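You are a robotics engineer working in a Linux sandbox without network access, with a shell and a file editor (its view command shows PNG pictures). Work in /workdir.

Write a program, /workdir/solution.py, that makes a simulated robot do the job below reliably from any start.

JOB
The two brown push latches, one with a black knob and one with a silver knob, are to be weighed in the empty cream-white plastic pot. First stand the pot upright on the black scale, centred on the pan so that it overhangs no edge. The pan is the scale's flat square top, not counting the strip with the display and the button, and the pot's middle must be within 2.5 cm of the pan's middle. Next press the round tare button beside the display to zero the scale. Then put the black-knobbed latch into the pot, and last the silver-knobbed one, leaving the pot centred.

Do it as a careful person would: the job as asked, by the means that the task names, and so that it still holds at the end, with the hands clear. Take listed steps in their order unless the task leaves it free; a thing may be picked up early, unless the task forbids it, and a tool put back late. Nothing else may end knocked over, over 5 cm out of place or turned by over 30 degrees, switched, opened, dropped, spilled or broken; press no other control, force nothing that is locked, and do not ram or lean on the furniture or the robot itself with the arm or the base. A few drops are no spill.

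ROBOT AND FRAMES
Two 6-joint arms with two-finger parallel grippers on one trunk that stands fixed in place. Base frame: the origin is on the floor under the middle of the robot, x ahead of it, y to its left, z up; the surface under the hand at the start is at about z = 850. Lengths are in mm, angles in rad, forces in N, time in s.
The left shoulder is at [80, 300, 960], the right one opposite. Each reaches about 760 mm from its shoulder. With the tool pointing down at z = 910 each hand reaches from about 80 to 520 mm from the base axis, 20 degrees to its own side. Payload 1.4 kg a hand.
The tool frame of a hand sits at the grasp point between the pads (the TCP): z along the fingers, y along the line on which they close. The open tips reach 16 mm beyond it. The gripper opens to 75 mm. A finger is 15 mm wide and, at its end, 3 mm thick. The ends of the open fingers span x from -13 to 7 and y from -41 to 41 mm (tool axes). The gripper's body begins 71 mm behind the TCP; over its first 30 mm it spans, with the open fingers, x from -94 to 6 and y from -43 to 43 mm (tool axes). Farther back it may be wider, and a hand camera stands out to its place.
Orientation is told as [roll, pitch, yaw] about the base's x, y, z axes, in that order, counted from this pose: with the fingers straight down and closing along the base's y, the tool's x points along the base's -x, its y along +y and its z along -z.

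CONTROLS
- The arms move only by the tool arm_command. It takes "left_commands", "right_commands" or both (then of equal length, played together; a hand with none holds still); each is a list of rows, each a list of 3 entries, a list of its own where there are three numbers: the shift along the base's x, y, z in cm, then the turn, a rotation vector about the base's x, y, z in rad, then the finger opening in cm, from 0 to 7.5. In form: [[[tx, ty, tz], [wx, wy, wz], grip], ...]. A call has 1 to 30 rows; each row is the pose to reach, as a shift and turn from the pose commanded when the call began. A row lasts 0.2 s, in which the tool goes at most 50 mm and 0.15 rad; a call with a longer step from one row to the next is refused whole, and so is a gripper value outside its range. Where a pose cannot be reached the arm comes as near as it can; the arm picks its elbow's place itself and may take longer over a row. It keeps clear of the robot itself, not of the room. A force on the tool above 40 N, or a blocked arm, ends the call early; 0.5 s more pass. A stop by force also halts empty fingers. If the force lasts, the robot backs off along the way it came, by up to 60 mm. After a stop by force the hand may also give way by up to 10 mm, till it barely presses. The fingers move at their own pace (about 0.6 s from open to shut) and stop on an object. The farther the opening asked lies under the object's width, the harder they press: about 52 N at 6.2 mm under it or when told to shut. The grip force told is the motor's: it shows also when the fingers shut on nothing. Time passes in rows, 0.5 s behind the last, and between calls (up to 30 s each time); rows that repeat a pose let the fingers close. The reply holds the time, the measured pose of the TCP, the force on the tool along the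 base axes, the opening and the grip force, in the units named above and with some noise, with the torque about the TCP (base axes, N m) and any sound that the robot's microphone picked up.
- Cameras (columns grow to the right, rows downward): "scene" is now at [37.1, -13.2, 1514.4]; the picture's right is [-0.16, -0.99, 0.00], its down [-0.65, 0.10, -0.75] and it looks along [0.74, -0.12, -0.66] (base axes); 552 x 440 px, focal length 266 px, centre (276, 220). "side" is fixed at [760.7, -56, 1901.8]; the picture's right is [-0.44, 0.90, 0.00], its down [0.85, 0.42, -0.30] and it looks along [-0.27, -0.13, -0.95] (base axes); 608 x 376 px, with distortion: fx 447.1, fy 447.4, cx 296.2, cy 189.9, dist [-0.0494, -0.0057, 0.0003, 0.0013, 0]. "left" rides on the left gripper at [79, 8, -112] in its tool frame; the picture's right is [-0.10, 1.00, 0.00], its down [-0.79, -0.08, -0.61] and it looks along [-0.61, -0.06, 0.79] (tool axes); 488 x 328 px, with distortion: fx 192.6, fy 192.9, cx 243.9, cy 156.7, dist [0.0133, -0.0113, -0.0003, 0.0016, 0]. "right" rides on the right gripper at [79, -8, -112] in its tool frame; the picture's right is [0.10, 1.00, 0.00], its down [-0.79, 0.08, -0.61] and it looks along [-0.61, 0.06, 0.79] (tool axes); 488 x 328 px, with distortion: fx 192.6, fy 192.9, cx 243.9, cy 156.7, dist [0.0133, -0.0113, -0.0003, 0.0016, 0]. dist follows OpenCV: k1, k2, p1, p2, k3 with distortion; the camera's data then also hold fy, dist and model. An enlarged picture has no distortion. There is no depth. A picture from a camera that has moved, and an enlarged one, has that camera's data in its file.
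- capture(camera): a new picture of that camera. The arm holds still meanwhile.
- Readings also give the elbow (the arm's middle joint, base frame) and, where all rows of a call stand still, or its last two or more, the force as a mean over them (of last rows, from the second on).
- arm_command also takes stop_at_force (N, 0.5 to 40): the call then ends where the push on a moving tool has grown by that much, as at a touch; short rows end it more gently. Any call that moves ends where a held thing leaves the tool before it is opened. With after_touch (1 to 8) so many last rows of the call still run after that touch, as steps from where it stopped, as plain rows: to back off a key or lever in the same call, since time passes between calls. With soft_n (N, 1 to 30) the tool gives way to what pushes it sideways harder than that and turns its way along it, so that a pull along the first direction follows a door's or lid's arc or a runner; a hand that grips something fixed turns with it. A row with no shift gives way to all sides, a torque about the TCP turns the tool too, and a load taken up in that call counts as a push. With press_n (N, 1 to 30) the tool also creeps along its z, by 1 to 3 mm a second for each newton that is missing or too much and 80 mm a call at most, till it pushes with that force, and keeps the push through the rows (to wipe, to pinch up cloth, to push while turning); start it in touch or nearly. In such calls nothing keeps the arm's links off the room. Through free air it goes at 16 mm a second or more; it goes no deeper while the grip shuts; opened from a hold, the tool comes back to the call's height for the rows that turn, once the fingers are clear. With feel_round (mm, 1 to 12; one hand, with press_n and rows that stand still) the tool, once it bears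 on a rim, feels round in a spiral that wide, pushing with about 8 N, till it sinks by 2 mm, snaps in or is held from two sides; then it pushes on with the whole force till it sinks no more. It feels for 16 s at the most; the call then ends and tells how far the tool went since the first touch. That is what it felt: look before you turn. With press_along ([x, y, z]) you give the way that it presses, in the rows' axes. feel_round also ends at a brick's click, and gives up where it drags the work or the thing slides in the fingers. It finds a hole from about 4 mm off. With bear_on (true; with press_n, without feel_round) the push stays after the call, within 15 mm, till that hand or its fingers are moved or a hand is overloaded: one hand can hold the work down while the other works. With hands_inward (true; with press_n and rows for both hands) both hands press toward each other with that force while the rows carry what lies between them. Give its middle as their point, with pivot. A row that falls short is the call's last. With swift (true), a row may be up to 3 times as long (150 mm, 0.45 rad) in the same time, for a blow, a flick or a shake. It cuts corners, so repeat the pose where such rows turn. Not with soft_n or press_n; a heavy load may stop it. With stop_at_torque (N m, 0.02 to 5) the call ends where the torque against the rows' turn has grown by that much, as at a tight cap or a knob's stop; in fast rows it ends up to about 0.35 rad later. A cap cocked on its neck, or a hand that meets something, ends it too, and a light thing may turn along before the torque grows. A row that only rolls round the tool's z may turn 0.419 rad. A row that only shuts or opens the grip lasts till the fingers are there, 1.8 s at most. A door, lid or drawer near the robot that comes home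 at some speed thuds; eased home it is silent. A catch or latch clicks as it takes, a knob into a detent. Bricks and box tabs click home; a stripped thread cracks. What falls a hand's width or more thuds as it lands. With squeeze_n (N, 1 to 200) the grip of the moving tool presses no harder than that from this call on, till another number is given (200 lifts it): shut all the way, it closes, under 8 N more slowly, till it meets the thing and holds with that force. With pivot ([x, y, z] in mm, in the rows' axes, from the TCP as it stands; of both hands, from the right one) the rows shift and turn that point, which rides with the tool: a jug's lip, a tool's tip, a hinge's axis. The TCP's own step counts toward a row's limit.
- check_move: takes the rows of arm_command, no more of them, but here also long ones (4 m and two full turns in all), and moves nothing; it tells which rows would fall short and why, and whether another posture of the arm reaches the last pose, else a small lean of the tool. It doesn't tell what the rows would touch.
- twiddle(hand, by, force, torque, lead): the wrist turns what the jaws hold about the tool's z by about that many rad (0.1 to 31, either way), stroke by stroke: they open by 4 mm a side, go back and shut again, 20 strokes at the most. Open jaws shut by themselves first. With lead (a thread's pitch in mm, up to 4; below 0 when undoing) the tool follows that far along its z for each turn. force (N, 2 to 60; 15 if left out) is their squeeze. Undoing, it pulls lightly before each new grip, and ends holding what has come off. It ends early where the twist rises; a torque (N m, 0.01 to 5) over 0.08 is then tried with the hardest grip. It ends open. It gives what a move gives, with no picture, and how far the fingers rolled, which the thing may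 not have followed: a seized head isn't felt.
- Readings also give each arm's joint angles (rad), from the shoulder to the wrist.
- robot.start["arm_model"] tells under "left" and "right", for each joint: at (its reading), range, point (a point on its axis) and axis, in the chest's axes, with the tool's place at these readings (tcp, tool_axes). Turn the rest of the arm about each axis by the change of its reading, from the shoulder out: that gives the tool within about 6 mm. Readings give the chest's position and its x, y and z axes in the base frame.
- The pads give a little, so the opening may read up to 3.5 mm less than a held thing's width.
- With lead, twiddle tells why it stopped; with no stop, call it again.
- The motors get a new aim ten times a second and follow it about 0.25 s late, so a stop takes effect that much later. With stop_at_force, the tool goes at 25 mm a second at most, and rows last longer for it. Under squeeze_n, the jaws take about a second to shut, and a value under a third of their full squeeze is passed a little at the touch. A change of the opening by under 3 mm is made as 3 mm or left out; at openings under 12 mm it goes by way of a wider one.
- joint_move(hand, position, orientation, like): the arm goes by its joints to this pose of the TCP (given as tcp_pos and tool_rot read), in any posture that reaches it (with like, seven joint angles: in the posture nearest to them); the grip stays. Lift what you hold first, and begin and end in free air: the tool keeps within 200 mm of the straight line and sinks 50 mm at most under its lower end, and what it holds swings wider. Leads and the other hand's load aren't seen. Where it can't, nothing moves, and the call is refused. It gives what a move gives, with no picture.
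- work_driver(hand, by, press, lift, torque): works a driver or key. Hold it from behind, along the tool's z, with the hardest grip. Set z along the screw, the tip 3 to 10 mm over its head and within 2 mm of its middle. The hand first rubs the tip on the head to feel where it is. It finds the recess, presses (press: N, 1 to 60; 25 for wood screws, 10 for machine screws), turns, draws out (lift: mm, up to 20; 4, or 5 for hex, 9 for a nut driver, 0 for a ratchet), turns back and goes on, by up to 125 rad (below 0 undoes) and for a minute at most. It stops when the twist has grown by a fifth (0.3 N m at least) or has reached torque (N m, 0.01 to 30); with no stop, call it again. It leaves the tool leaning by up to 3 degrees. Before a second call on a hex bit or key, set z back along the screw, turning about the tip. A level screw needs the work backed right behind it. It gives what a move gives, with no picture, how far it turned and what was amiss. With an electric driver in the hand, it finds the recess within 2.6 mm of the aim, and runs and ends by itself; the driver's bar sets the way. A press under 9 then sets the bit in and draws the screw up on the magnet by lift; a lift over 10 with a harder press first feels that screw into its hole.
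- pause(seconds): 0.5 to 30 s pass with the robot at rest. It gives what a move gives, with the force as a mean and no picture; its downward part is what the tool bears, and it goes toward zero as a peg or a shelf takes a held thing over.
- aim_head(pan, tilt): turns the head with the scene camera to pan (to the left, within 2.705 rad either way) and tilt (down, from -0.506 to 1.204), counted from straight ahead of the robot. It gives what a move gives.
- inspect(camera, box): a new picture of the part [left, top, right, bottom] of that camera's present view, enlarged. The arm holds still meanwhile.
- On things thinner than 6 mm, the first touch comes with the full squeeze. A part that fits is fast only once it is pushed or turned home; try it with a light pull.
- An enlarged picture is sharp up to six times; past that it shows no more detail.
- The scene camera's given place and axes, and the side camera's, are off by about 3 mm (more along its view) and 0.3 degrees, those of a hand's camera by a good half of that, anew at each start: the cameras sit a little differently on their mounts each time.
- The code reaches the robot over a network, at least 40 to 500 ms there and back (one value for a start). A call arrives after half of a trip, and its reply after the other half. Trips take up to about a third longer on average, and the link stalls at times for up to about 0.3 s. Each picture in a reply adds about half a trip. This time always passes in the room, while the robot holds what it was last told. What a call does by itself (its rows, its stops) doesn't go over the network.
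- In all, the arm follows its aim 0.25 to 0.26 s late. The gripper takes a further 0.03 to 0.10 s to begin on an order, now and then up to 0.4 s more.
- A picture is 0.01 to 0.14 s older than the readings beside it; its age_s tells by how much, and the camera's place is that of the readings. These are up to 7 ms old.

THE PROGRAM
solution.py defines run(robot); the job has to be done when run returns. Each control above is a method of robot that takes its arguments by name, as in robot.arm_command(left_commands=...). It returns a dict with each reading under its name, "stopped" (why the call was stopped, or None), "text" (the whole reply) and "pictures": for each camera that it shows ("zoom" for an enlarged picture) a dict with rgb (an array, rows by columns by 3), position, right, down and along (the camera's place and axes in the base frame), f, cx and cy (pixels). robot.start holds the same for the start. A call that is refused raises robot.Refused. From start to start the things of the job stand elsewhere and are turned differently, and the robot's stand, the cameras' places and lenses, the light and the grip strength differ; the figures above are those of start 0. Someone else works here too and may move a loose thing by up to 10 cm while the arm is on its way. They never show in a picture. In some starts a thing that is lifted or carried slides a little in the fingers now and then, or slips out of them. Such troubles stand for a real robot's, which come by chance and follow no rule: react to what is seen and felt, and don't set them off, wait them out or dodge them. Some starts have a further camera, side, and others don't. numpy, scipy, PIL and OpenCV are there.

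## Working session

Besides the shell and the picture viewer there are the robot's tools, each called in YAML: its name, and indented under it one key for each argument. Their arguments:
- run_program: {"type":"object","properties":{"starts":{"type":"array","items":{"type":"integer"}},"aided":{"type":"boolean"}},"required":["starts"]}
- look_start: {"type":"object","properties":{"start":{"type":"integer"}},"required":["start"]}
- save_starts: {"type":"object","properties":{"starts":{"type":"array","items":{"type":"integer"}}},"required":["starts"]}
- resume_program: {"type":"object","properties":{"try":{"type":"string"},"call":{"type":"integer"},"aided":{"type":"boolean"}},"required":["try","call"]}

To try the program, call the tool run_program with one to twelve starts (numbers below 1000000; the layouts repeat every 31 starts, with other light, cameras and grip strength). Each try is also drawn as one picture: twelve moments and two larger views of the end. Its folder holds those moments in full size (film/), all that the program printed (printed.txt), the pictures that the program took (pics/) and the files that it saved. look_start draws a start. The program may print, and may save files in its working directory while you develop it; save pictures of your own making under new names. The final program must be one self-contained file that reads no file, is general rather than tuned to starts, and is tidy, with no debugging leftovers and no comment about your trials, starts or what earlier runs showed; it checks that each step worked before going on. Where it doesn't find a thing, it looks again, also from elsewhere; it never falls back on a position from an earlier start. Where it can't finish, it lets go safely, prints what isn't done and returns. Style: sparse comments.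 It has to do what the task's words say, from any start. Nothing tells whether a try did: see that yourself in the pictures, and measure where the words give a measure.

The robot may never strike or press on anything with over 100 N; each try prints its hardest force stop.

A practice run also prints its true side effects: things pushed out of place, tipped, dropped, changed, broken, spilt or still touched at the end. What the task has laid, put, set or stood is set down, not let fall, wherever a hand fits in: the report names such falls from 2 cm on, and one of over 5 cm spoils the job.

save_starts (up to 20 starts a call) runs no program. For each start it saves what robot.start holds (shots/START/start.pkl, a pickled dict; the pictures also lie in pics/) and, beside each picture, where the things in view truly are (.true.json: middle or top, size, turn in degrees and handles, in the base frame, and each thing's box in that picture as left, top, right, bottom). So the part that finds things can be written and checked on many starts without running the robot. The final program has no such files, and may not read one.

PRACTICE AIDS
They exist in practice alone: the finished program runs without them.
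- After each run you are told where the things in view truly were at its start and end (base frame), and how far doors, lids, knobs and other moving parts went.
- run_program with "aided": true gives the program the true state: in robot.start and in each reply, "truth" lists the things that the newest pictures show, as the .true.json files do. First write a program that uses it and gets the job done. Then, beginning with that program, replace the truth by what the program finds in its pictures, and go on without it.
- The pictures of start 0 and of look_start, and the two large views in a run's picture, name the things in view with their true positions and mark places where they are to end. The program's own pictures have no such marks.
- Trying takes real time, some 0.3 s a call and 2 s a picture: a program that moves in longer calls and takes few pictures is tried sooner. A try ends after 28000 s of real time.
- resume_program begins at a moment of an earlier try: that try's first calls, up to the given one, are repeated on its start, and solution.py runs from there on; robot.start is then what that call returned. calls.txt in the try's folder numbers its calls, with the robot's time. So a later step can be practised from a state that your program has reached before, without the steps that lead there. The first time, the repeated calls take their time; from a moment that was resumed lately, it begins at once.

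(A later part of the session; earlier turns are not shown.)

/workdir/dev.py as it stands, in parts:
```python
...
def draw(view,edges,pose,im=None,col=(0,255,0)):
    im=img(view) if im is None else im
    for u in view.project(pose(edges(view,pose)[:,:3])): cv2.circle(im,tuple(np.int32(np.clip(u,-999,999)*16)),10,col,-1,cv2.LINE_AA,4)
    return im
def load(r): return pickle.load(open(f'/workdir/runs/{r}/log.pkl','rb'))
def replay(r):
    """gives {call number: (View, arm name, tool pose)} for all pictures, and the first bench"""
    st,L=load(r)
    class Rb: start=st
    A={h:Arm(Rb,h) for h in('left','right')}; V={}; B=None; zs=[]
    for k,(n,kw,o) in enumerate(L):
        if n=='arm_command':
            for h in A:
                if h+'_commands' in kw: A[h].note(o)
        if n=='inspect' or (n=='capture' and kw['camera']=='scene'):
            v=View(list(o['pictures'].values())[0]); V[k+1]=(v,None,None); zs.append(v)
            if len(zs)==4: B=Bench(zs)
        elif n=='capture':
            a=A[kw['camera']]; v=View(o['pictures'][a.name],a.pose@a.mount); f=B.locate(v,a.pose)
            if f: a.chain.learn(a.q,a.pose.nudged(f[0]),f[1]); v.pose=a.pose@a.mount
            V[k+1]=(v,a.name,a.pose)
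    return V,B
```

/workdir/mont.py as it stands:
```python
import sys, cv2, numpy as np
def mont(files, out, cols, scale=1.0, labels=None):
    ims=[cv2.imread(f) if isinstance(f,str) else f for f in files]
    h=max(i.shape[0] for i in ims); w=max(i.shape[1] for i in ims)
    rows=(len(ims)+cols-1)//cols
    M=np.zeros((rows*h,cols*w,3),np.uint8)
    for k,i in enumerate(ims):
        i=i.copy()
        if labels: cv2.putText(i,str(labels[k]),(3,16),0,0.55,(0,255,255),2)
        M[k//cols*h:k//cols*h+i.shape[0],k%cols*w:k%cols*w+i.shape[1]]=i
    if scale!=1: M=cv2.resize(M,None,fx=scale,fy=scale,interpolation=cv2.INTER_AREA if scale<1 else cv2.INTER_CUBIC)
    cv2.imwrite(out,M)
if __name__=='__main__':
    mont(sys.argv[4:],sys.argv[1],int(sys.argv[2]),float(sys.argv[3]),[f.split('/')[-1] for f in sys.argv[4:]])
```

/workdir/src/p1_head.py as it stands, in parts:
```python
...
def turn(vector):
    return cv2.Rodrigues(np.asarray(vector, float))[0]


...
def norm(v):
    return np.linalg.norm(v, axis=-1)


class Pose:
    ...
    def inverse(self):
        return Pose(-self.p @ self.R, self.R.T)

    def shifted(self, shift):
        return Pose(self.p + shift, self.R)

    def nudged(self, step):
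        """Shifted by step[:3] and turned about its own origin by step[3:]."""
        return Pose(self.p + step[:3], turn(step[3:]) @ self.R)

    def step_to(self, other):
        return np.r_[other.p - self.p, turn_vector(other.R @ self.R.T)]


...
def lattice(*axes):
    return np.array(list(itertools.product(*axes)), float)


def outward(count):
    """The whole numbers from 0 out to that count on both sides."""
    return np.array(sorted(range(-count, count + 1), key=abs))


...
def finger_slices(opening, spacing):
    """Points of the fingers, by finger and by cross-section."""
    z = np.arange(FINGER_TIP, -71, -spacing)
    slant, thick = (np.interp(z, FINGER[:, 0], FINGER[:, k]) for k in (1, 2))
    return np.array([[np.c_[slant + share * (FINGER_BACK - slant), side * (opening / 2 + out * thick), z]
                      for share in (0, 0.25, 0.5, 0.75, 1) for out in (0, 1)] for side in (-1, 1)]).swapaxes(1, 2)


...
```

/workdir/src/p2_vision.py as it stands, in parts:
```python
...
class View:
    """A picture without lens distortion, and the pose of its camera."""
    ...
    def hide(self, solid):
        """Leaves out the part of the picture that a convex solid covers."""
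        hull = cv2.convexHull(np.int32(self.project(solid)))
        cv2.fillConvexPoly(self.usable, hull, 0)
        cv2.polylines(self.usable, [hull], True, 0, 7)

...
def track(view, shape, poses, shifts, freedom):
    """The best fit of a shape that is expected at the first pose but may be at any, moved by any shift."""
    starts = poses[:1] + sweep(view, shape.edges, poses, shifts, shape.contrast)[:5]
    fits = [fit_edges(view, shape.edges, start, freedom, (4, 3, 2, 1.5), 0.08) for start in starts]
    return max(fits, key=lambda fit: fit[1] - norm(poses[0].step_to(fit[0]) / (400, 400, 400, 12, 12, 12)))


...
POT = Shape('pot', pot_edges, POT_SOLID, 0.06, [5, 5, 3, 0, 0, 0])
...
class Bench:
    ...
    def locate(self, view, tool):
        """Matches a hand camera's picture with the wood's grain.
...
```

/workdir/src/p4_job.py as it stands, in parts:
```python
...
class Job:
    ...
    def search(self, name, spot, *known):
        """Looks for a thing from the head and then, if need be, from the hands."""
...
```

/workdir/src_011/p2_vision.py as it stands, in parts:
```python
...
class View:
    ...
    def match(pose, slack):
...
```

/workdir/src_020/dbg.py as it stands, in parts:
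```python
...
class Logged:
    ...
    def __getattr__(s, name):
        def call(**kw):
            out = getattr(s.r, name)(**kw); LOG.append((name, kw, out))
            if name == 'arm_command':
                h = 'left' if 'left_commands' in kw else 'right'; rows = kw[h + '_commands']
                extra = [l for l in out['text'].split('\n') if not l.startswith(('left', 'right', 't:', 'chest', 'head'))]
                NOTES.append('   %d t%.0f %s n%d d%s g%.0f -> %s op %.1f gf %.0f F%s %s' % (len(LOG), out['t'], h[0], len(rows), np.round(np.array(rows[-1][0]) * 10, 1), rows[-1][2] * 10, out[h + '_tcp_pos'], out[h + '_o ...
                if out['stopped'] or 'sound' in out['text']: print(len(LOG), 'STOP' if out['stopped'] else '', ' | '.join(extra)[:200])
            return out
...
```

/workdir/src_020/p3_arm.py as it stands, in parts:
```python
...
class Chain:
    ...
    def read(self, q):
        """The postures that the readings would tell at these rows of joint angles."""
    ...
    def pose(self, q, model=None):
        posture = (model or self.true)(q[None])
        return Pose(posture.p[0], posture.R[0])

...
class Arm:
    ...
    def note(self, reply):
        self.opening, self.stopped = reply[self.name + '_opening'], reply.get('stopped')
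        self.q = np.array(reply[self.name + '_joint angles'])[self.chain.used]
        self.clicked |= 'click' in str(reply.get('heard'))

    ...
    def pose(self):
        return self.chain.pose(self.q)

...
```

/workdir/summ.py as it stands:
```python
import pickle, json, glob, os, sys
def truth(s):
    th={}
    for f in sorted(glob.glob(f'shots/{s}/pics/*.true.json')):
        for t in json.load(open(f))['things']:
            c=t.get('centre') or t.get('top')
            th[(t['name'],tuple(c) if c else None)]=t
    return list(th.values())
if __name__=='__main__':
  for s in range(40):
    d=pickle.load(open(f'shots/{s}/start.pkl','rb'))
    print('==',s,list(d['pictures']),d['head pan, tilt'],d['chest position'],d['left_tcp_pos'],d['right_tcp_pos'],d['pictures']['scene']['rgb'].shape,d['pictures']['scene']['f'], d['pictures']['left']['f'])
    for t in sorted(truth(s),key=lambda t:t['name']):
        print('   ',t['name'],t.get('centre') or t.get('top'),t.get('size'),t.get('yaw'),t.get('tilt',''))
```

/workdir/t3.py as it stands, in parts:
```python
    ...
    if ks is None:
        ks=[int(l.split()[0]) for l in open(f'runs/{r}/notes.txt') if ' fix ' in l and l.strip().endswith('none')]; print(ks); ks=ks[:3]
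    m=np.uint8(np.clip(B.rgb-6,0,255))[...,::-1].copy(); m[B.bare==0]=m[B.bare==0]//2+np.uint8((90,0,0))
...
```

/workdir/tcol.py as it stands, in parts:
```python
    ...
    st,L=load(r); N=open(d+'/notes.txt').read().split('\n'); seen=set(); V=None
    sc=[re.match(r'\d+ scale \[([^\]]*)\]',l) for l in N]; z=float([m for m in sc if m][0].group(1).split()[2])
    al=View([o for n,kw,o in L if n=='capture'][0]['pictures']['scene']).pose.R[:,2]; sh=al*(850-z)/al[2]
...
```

```bash
cd /workdir && export OMP_NUM_THREADS=1 OPENBLAS_NUM_THREADS=1; (python tplan.py $(seq 0 15) > /tmp/p0 & python tplan.py $(seq 16 30) > /tmp/p1; wait); cat /tmp/p0 /tmp/p1 | sed -E 's/pot.*gap +[0-9]+//'; python - <<'E'
import glob,re,numpy as np
for f in sorted(glob.glob('/workdir/runs/0[12]*/notes.txt')):
    r=f.split('/')[3]
    if r[:3] in('014','015','016'): continue
    L=open(f).read().split('\n')
    for i,l in enumerate(L):
        if 'latch is not where' in l:
            g=lambda x:np.array(re.search(r'\[([^\]]*)\]',x).group(1).split(),float)[:2]
            a=g([x for x in L[:i] if 'latch plan' in x][-1]); n=[x for x in L[i:] if 'latch plan' in x or 'no hand' in x][0]
            if 'no hand' in n: print(r,a,'none'); continue
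            b=g(n); print(r[:3],r[9:],round(np.linalg.norm(a-(60,-300))),'>',round(np.linalg.norm(b-(60,-300))),(b-a).round(),end='; ')
E
```

```text
 0  | b r w33 p 5 c 7.9 rel p30 fall  7 low 30 | s r w33 p50 c 3.7 rel p30 fall  2 low 41 t5
 1  | b r w33 p 5 c 6.3 rel p50 fall  6 low 20 | s r w33 p 5 c 3.3 rel p45 fall  2 low 35 t6
 2  | b r w33 p 5 c 6.0 rel p40 fall  5 low 25 | s r w25 p50 c 5.2 rel p40 fall  0 low 33 t4
 3  | b r w33 p15 c 8.3 rel p40 fall  6 low 20 | s r w33 p35 c 4.7 rel p40 fall  3 low 49 t4
 4  | b r w33 p 5 c 8.1 rel p45 fall  7 low 25 | s r w33 p15 c 3.3 rel p45 fall  2 low 37 t5
 5  | b r w33 p 5 c 5.9 rel p45 fall  5 low 19 | s r w33 p35 c 4.7 rel p45 fall  3 low 48 t6
 6  | b r w25 p35 c17.1 rel p55 fall 12 low 42 | s r w33 p35 c 5.3 rel p60 fall  4 low 48 t4
 7  | b r w33 p15 c 5.4 rel p35 fall  4 low 12 | s r w25 p56 c 6.0 rel p35 fall  1 low 33 t4
 8  | b r w33 p 5 c 9.2 rel p50 fall  6 low 20 | s r w33 p35 c 5.1 rel p45 fall  3 low 50 t4
 9  | b r w33 p 5 c10.6 rel p40 fall  7 low 29 | s r w33 p 5 c 2.5 rel p45 fall  1 low 33 t6
10  | b r w25 p 5 c 9.4 rel p40 fall  5 low 22 | s r w33 p25 c 4.3 rel p40 fall  2 low 44 t5
11  | b r w33 p 5 c 7.2 rel p40 fall  6 low 26 | s r w25 p42 c 5.1 rel p35 fall  0 low 33 t5
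12  | b r w33 p 5 c 6.0 rel p40 fall  5 low 19 | s r w33 p35 c 4.8 rel p40 fall  3 low 49 t5
13  | b r w33 p 5 c 8.4 rel p50 fall  7 low 25 | s r w33 p15 c 3.0 rel p50 fall  2 low 33 t6
14  | b r w33 p15 c14.3 rel p50 fall 11 low 38 | s r w33 p42 c 5.5 rel p50 fall  4 low 53 t4
15  | b r w33 p15 c 4.7 rel p30 fall  4 low 13 | s r w33 p 5 c 1.9 rel p20 fall  1 low 33 t7
16  | b r w33 p15 c 5.3 rel p35 fall  5 low 19 | s r w33 p42 c 4.0 rel p30 fall  2 low 43 t6
17  | b r w33 p 5 c 6.5 rel p45 fall  6 low 25 | s r w33 p35 c 5.0 rel p45 fall  3 low 48 t6
18  | b r w33 p 5 c13.9 rel p65 fall 15 low 38 | s r w33 p42 c 6.5 rel p65 fall  5 low 56 t5
19  | b r w33 p15 c 7.7 rel p40 fall  6 low 20 | s r w33 p25 c 3.8 rel p35 fall  2 low 43 t5
20  | b r w33 p 5 c 7.8 rel p50 fall  6 low 20 | s r w25 p56 c 7.0 rel p50 fall  2 low 43 t5
21  | b r w25 p53 c10.5 rel p40 fall  6 low 31 | s r w33 p25 c 3.8 rel p45 fall  2 low 40 t4
22  | b r w33 p 5 c 7.4 rel p45 fall  6 low 25 | s r w33 p15 c 2.7 rel p50 fall  2 low 33 t6
23  | b r w33 p15 c12.2 rel p40 fall 10 low 38 | s r w33 p50 c 5.4 rel p40 fall  4 low 52 t4
24  | b r w33 p 5 c 6.1 rel p45 fall  5 low 19 | s r w25 p47 c 5.1 rel p40 fall  0 low 33 t5
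25  | b r w33 p15 c13.0 rel p50 fall  9 low 32 | s r w33 p 5 c 3.8 rel p50 fall  3 low 37 t5
26  | b r w33 p 5 c 6.5 rel p45 fall  6 low 25 | s r w25 p53 c 5.6 rel p40 fall  1 low 33 t4
27  | b l w33 p25 c13.8 rel p40 fall 12 low 44 | s l w25 p50 c 5.3 rel p40 fall  0 low 33 t6
28  | b r w33 p 5 c12.5 rel p65 fall 13 low 27 | s r w25 p47 c 8.3 rel p65 fall  4 low 51 t4
29  | b r w33 p 5 c16.7 rel p80 fall 19 low 37 | s r w33 p42 c 7.3 rel p80 fall  6 low 58 t4
30  | b r w33 p 5 c12.6 rel p65 fall 13 low 27 | s r w33 p42 c 6.5 rel p65 fall  5 low 56 t5
010 20 374 > 346 [-10. -60.]; 011 41 313 > 541 [ 343. -216.]; 011 44 294 > 294 [0. 0.]; 011 45 527 > 540 [14. 89.]; 011 48 296 > 409 [175. -49.]; 012 63 413 > 374 [-12. -76.]; Traceback (most recent call last):
  File "<stdin>", line 9, in <module>
IndexError: list index out of range
```

```bash
cd /workdir && cat > twide.py <<'E'
from dev import *
import re
def P(p,rv): return Pose(np.array(p.split(),float),turn(np.radians(np.array(rv.split(),float))))
tiles=[]
for d in sorted(glob.glob('runs/0[12]*')):
    r=d.split('/')[-1]
    if r[:3] in('010','011','014','015','016'): continue
    N=open(d+'/notes.txt').read().split('\n'); V=None
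    for l in N:
        m=re.match(r'(\d+) watch pot \[([^\]]*)\] rot\[([^\]]*)\] ([\d.]+) \[([^\]]*)\]',l)
        if not m or float(m.group(4))>.6: continue
        if V is None:
            V,B=replay(r); st,L=load(r)
            z=float([x for x in (re.match(r'\d+ scale \[([^\]]*)\]',l) for l in N) if x][0].group(1).split()[2])
            al=View([o for n,kw,o in L if n=='capture'][0]['pictures']['scene']).pose.R[:,2]; sh=al*(850-z)/al[2]
        k=int(m.group(1)); v,h,tool=V[k]; op=[o[h+'_opening'] for n,kw,o in L[:k] if n=='arm_command'][-1]
        fx=[x for x in N if x.startswith('%d fix'%k)][0]
        for finger in finger_slices(op,9):
            for piece in zip(finger,finger[1:]): v.hide(tool(np.concatenate(piece)))
        e=P(m.group(2),m.group(3)).nudged(-np.array(m.group(5).split(),float)).shifted(-sh*(1,1,0))
        res=[]
        for sft in (lattice(2.5*outward(6),2.5*outward(6),3.5*outward(2)),lattice(3*outward(10),3*outward(10),4*outward(4))):
            t=time.time(); found,met=track(v,POT,[e],sft,POT.freedom); res.append('%.2f %s %.1fs'%(met,e.step_to(found)[:3].round(),time.time()-t))
        print(r[:3],r[9:],k,m.group(4),'none' in fx,*res,sep=' | ')
        im=cv2.resize(draw(v,pot_edges,found),(300,200),interpolation=cv2.INTER_AREA); cv2.putText(im,r[9:]+' %d %.2f'%(k,met),(2,194),0,0.5,(0,255,255),1); tiles.append(im)
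tiles=tiles[:24]; tiles+=[0*tiles[0]]*(-len(tiles)%6)
cv2.imwrite('v/a.png',np.vstack([np.hstack(tiles[k:k+6]) for k in range(0,len(tiles),6)]))
E
time python twide.py
```

```text
012 | 67 | 25 | 0.09 | False | 0.10 [-4. -1. -3.] 0.1s | 0.16 [-7. 29. 15.] 0.1s
013 | 73 | 27 | 0.02 | False | 0.03 [-1. -1.  0.] 0.1s | 0.94 [  1. -54.   0.] 0.1s
013 | 78 | 29 | 0.08 | False | 0.55 [43. 29. -1.] 0.0s | 0.64 [45. 30. -1.] 0.1s
013 | 79 | 25 | 0.10 | False | 0.11 [-11.  -8.  -6.] 0.0s | 0.06 [-3.  0.  2.] 0.1s
013 | 80 | 25 | 0.15 | False | 0.16 [-2.  2.  7.] 0.0s | 0.88 [19. 51.  3.] 0.1s
013 | 81 | 25 | 0.11 | False | 0.13 [-20.  -5.   9.] 0.0s | 0.59 [  8. -41.  16.] 0.1s
017 | 113 | 32 | 0.37 | True | 0.90 [-4. -2.  0.] 0.0s | 0.91 [-4. -2.  0.] 0.1s
017 | 113 | 59 | 0.55 | True | 0.79 [ 2.  0. -3.] 0.0s | 0.79 [ 2.  0. -3.] 0.1s
017 | 123 | 147 | 0.56 | True | 0.64 [ 2.  1. -9.] 0.0s | 0.64 [ 2.  1. -9.] 0.1s
017 | 86 | 31 | 0.48 | False | 0.77 [-1.  0.  1.] 0.0s | 0.77 [-1.  0.  1.] 0.1s
017 | 86 | 33 | 0.10 | False | 0.10 [ -5. -10.  -0.] 0.1s | 0.40 [-2. 23. 10.] 0.1s
017 | 90 | 29 | 0.52 | False | 0.51 [-3. -3.  2.] 0.0s | 0.86 [ -3.  -3. -14.] 0.1s
018 | 144 | 25 | 0.07 | False | 0.11 [-14.  -3.  -8.] 0.1s | 0.74 [60. 23. -1.] 0.1s
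018 | 148 | 25 | 0.58 | False | 0.78 [-0. -0.  0.] 0.0s | 0.78 [-0. -0.  0.] 0.1s
018 | 148 | 27 | 0.55 | False | 0.68 [-0.  1. -1.] 0.0s | 0.68 [-0.  1. -1.] 0.1s
018 | 153 | 26 | 0.47 | True | 0.41 [ -8. -15.   7.] 0.0s | 0.44 [-13. -13.   8.] 0.1s
018 | 153 | 28 | 0.54 | False | 0.63 [-16.  -0.   6.] 0.0s | 0.54 [-14.  -1.   6.] 0.1s
018 | 153 | 32 | 0.41 | False | 0.42 [ 8. -5. -9.] 0.0s | 0.51 [-11.   0. -12.] 0.0s
019 | 128 | 33 | 0.29 | False | 0.44 [  1.  -7. -10.] 0.1s | 0.44 [  1.  -7. -10.] 0.1s
019 | 132 | 27 | 0.52 | False | 0.53 [-2. -0. -1.] 0.0s | 0.53 [-2. -0. -1.] 0.1s
019 | 140 | 25 | 0.20 | False | 0.21 [ 12. -11.  -2.] 0.0s | 0.27 [-39.   0. -11.] 0.1s
019 | 149 | 25 | 0.14 | False | 0.15 [-7.  3.  2.] 0.1s | 0.42 [ 25. -27.  14.] 0.1s
020 | 137 | 137 | 0.14 | True | 0.16 [13. -7.  5.] 0.1s | 0.45 [11. -6. 23.] 0.1s
020 | 141 | 25 | 0.06 | False | 0.06 [-3. -0.  2.] 0.0s | 0.89 [45. 27. -2.] 0.1s
020 | 150 | 25 | 0.12 | False | 0.11 [ 9.  7. -5.] 0.1s | 0.37 [ 24. -22.  13.] 0.1s
020 | 151 | 25 | 0.01 | False | 0.08 [-21. -15.  -6.] 0.1s | 0.09 [ 12. -24. -16.] 0.1s
real	3m50.245s
user	3m54.186s
sys	0m3.016s
```

View /workdir/v/a.png

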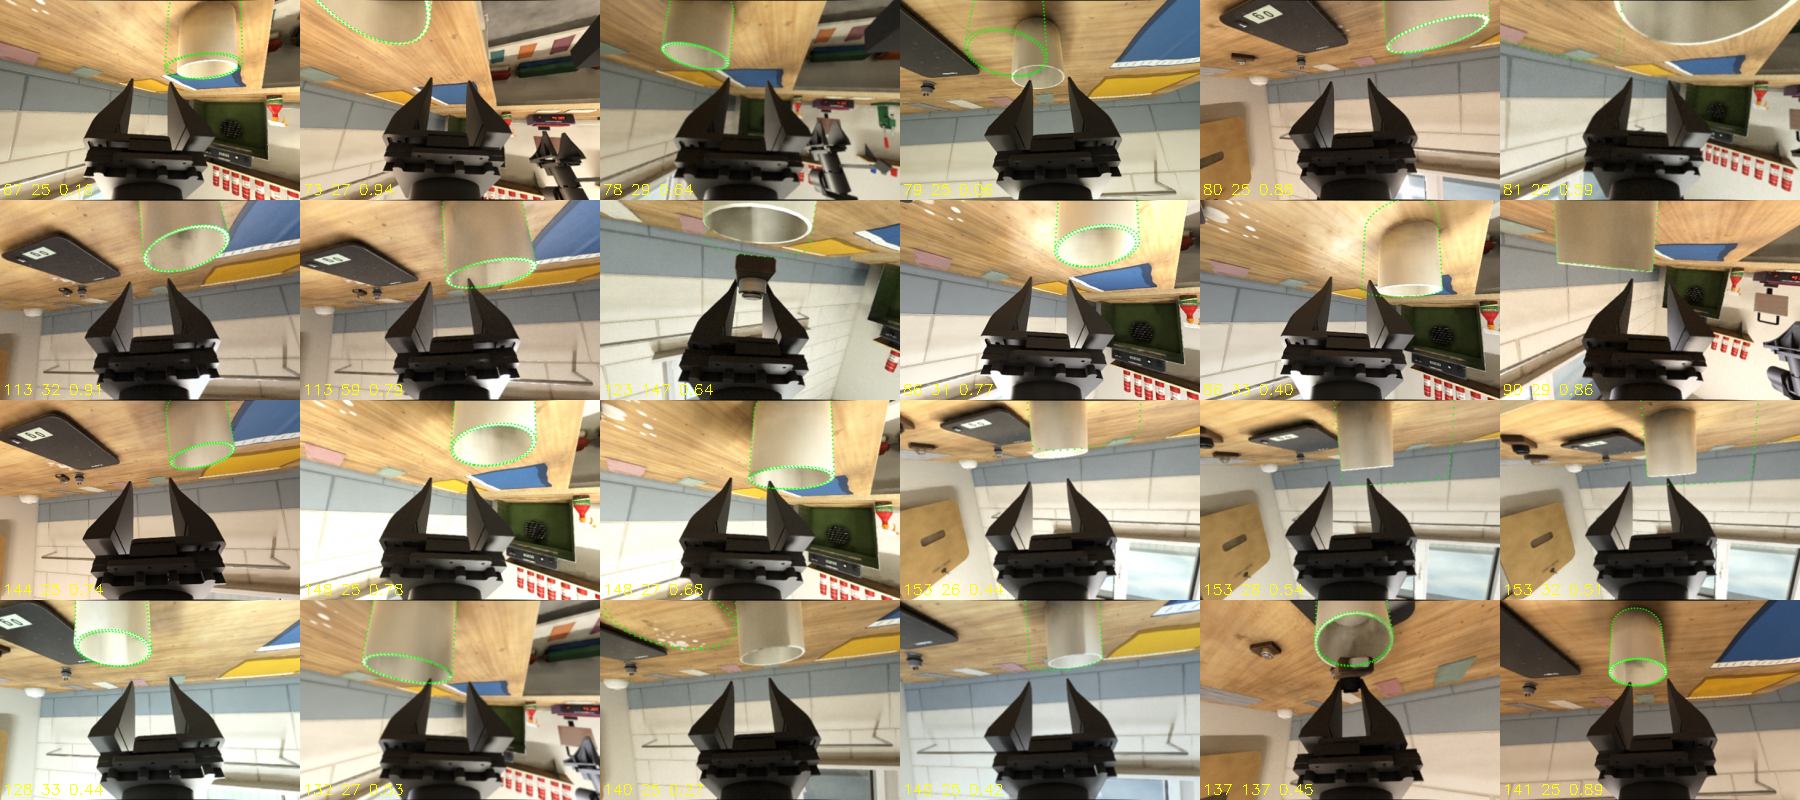

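```bash
cd /workdir && cat > t12.py <<'E'
from dev import *
import re
for r,k in (('020_start137',137),('017_start90',29)):
    st,L=load(r); V,B=replay(r); v,h,tool=V[k]; mount=tool.inverse()@v.pose
    print(r,[(j+1,np.round(o[h+'_joint angles'],2).tolist(),o[h+'_tcp_pos']) for j,(n,kw,o) in enumerate(L[:k]) if n=='arm_command' and h+'_commands' in kw][-3:])
    for d in [(0,0,0),(0,0,-20),(-10,0,-20),(-15,8,-25),(0,0,15),(10,0,15)]:
        for tilt in (-.06,0,.06):
            t=Pose(tool.p+d,turn(tool.R[:,1]*tilt)@tool.R); v.pose=t@mount; f=B.locate(v,t)
            if f: s=tool.step_to(t.nudged(f[0])); print('  ',d,tilt,s[:3],np.degrees(s[3:]),np.sqrt(np.diag(f[1]))[:3])
    print(''.join(l[:120]+'\n'*(len(l)>120) for l in open(f'runs/{r}/notes.txt') if ' fix ' in l and k-18<int(l.split()[0])<k+14))
E
python t12.py
```

```text
020_start137 [(133, [0.78, 0.53, 0.0, 1.7, -0.15, 1.71, 0.11], [478.8, -89.9, 928.6]), (135, [0.78, 0.45, 0.0, 1.5, 0.13, 1.71, 0.11], [479.8, -90.0, 1006.4]), (136, [0.48, 0.77, 0.0, 0.51, 1.12, 1.54, 0.01], [545.4, 41.9, 1070.1])]
   (0, 0, 0) 0.06 [-14.4   3.9 -27.5] [ 2.   4.1 -0.2] [0.7 0.9 0.5]
   (0, 0, -20) 0 [-14.4   3.9 -27.5] [ 2.1  4.1 -0.2] [0.7 0.9 0.5]
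   (0, 0, -20) 0.06 [-14.4   3.9 -27.5] [ 2.1  4.1 -0.2] [0.7 0.9 0.5]
   (-10, 0, -20) 0 [-14.4   3.9 -27.5] [ 2.1  4.1 -0.2] [0.7 0.9 0.5]
   (-10, 0, -20) 0.06 [-14.4   3.9 -27.5] [ 2.1  4.1 -0.2] [0.7 0.9 0.5]
   (-15, 8, -25) -0.06 [-14.4   3.9 -27.5] [ 2.   4.1 -0.2] [0.7 0.9 0.5]
   (-15, 8, -25) 0 [-14.4   3.9 -27.5] [ 2.1  4.1 -0.2] [0.7 0.9 0.5]
   (-15, 8, -25) 0.06 [-14.4   3.9 -27.5] [ 2.   4.1 -0.2] [0.7 0.9 0.5]
121 fix [ 400.3   -7.8 1062.2] pitch 23 head -42 ydir 48/-0 [-0.4  0.6 -0.8] [ 0.1 -0.2  0.1] sd [1.8 1.8 1.6]
123 fix [460.9 -58.7 936.9] pitch 50 head -33 ydir 57/0 [-0.1  0.4 -0.7] [0.1 0.1 0. ] sd [0.4 0.7 0.6]
125 fix [482.1 -78.9 914. ] pitch 56 head -32 ydir 58/0 [0.7 0.6 1. ] [ 0.  -0.1  0. ] sd [0.3 0.6 0.3]
130 fix [483.6 -81.5 885.4] pitch 56 head -33 ydir 57/-0 [-0.7 -0.8 -0.9] [ 0.1  0.3 -0.1] sd [0.4 0.9 0.5]
134 fix [479.3 -77.7 904.9] pitch 55 head -33 ydir 57/-0 [-0.4 -0.7 -1.4] [ 0.   0.  -0.1] sd [0.3 0.7 0.3]
137 fix [ 542.8   52.7 1052.4] pitch 37 head -27 ydir 63/-0 none

017_start90 [(24, [0.58, 0.62, 0.0, 0.68, 1.5, 1.55, -0.03], [420.4, -61.5, 1057.2]), (26, [0.77, 1.1, 0.0, 0.46, 0.42, 1.26, -0.15], [531.5, 215.2, 1007.9]), (28, [0.77, 1.1, 0.0, 0.53, 0.4, 1.28, -0.17], [529.4, 214.5, 980.7])]
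   (0, 0, 0) -0.06 [-0.2 -0.2 -0.1] [ 0.1 -0.  -0. ] [1.  1.2 0.8]
   (0, 0, 0) 0 [-0.2 -0.3 -0.1] [ 0.1 -0.  -0. ] [1.  1.2 0.8]
   (0, 0, 0) 0.06 [-0.2 -0.3 -0.1] [ 0.1 -0.  -0. ] [1.  1.2 0.8]
   (0, 0, -20) -0.06 [-0.2 -0.3 -0.1] [ 0.1 -0.  -0. ] [1.  1.2 0.8]
   (0, 0, -20) 0 [-0.3 -0.3 -0.1] [ 0.1 -0.  -0.1] [1.  1.2 0.8]
   (-10, 0, -20) -0.06 [-0.3 -0.4 -0.1] [ 0.1 -0.  -0.1] [1.  1.2 0.8]
   (-10, 0, -20) 0 [-0.3 -0.4 -0.1] [ 0.1 -0.  -0.1] [1.  1.2 0.8]
   (-15, 8, -25) -0.06 [-0.3 -0.4 -0.1] [ 0.1 -0.  -0.1] [1.  1.2 0.8]
   (-15, 8, -25) 0 [-0.4 -0.7 -0.3] [ 0.1 -0.  -0.1] [1.2 1.5 1.1]
   (0, 0, 15) -0.06 [-0.1 -0.1 -0.1] [ 0.1 -0.  -0. ] [1.  1.4 0.9]
   (0, 0, 15) 0 [-0.2 -0.3 -0.1] [ 0.1 -0.  -0. ] [1.  1.2 0.8]
   (0, 0, 15) 0.06 [-0.2 -0.3 -0.1] [ 0.1 -0.  -0. ] [1.  1.2 0.8]
   (10, 0, 15) 0 [-0.2 -0.3 -0.1] [ 0.1 -0.  -0. ] [1.  1.2 0.8]
   (10, 0, 15) 0.06 [-0.2 -0.2 -0.1] [ 0.1 -0.  -0. ] [1.  1.2 0.8]
21 fix [ 350.6   19.9 1059.3] pitch 19 head 48 ydir 138/0 none
23 fix [ 230.    15.  1060.4] pitch 15 head 61 ydir 152/-0 [-2.2 -2.   1.7] [-1.6 -0.6 -2.5] sd [5.5 8.  7.2]
25 fix [ 417.4  -66.4 1058.5] pitch 19 head 33 ydir 123/-0 [-3.6  3.6 -0. ] [-0.4 -0.8 -0.3] sd [1.5 3.3 2.5]
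27 fix [ 526.8  215.4 1010.8] pitch 67 head 61 ydir 151/0 none
29 fix [525.4 213.7 983.1] pitch 64 head 61 ydir 151/-0 [  0.5  -0.6 -10.2] [-0.6  0.3 -0.3] sd [1.  1.2 0.8]
31 fix [525.8 212.8 957.5] pitch 64 head 61 ydir 151/0 [-1.3  1.2 -0. ] [-0.1 -0.1  0.2] sd [0.7 1.1 0.6]
37 fix [526.3 211.7 980.9] pitch 64 head 61 ydir 151/0 [-1.4  1.  -0.1] [ 0.1  0.  -0. ] sd [1.5 1.6 1.2]
41 fix [662.  -10.6 992.4] pitch 66 head 22 ydir 112/1 none
```

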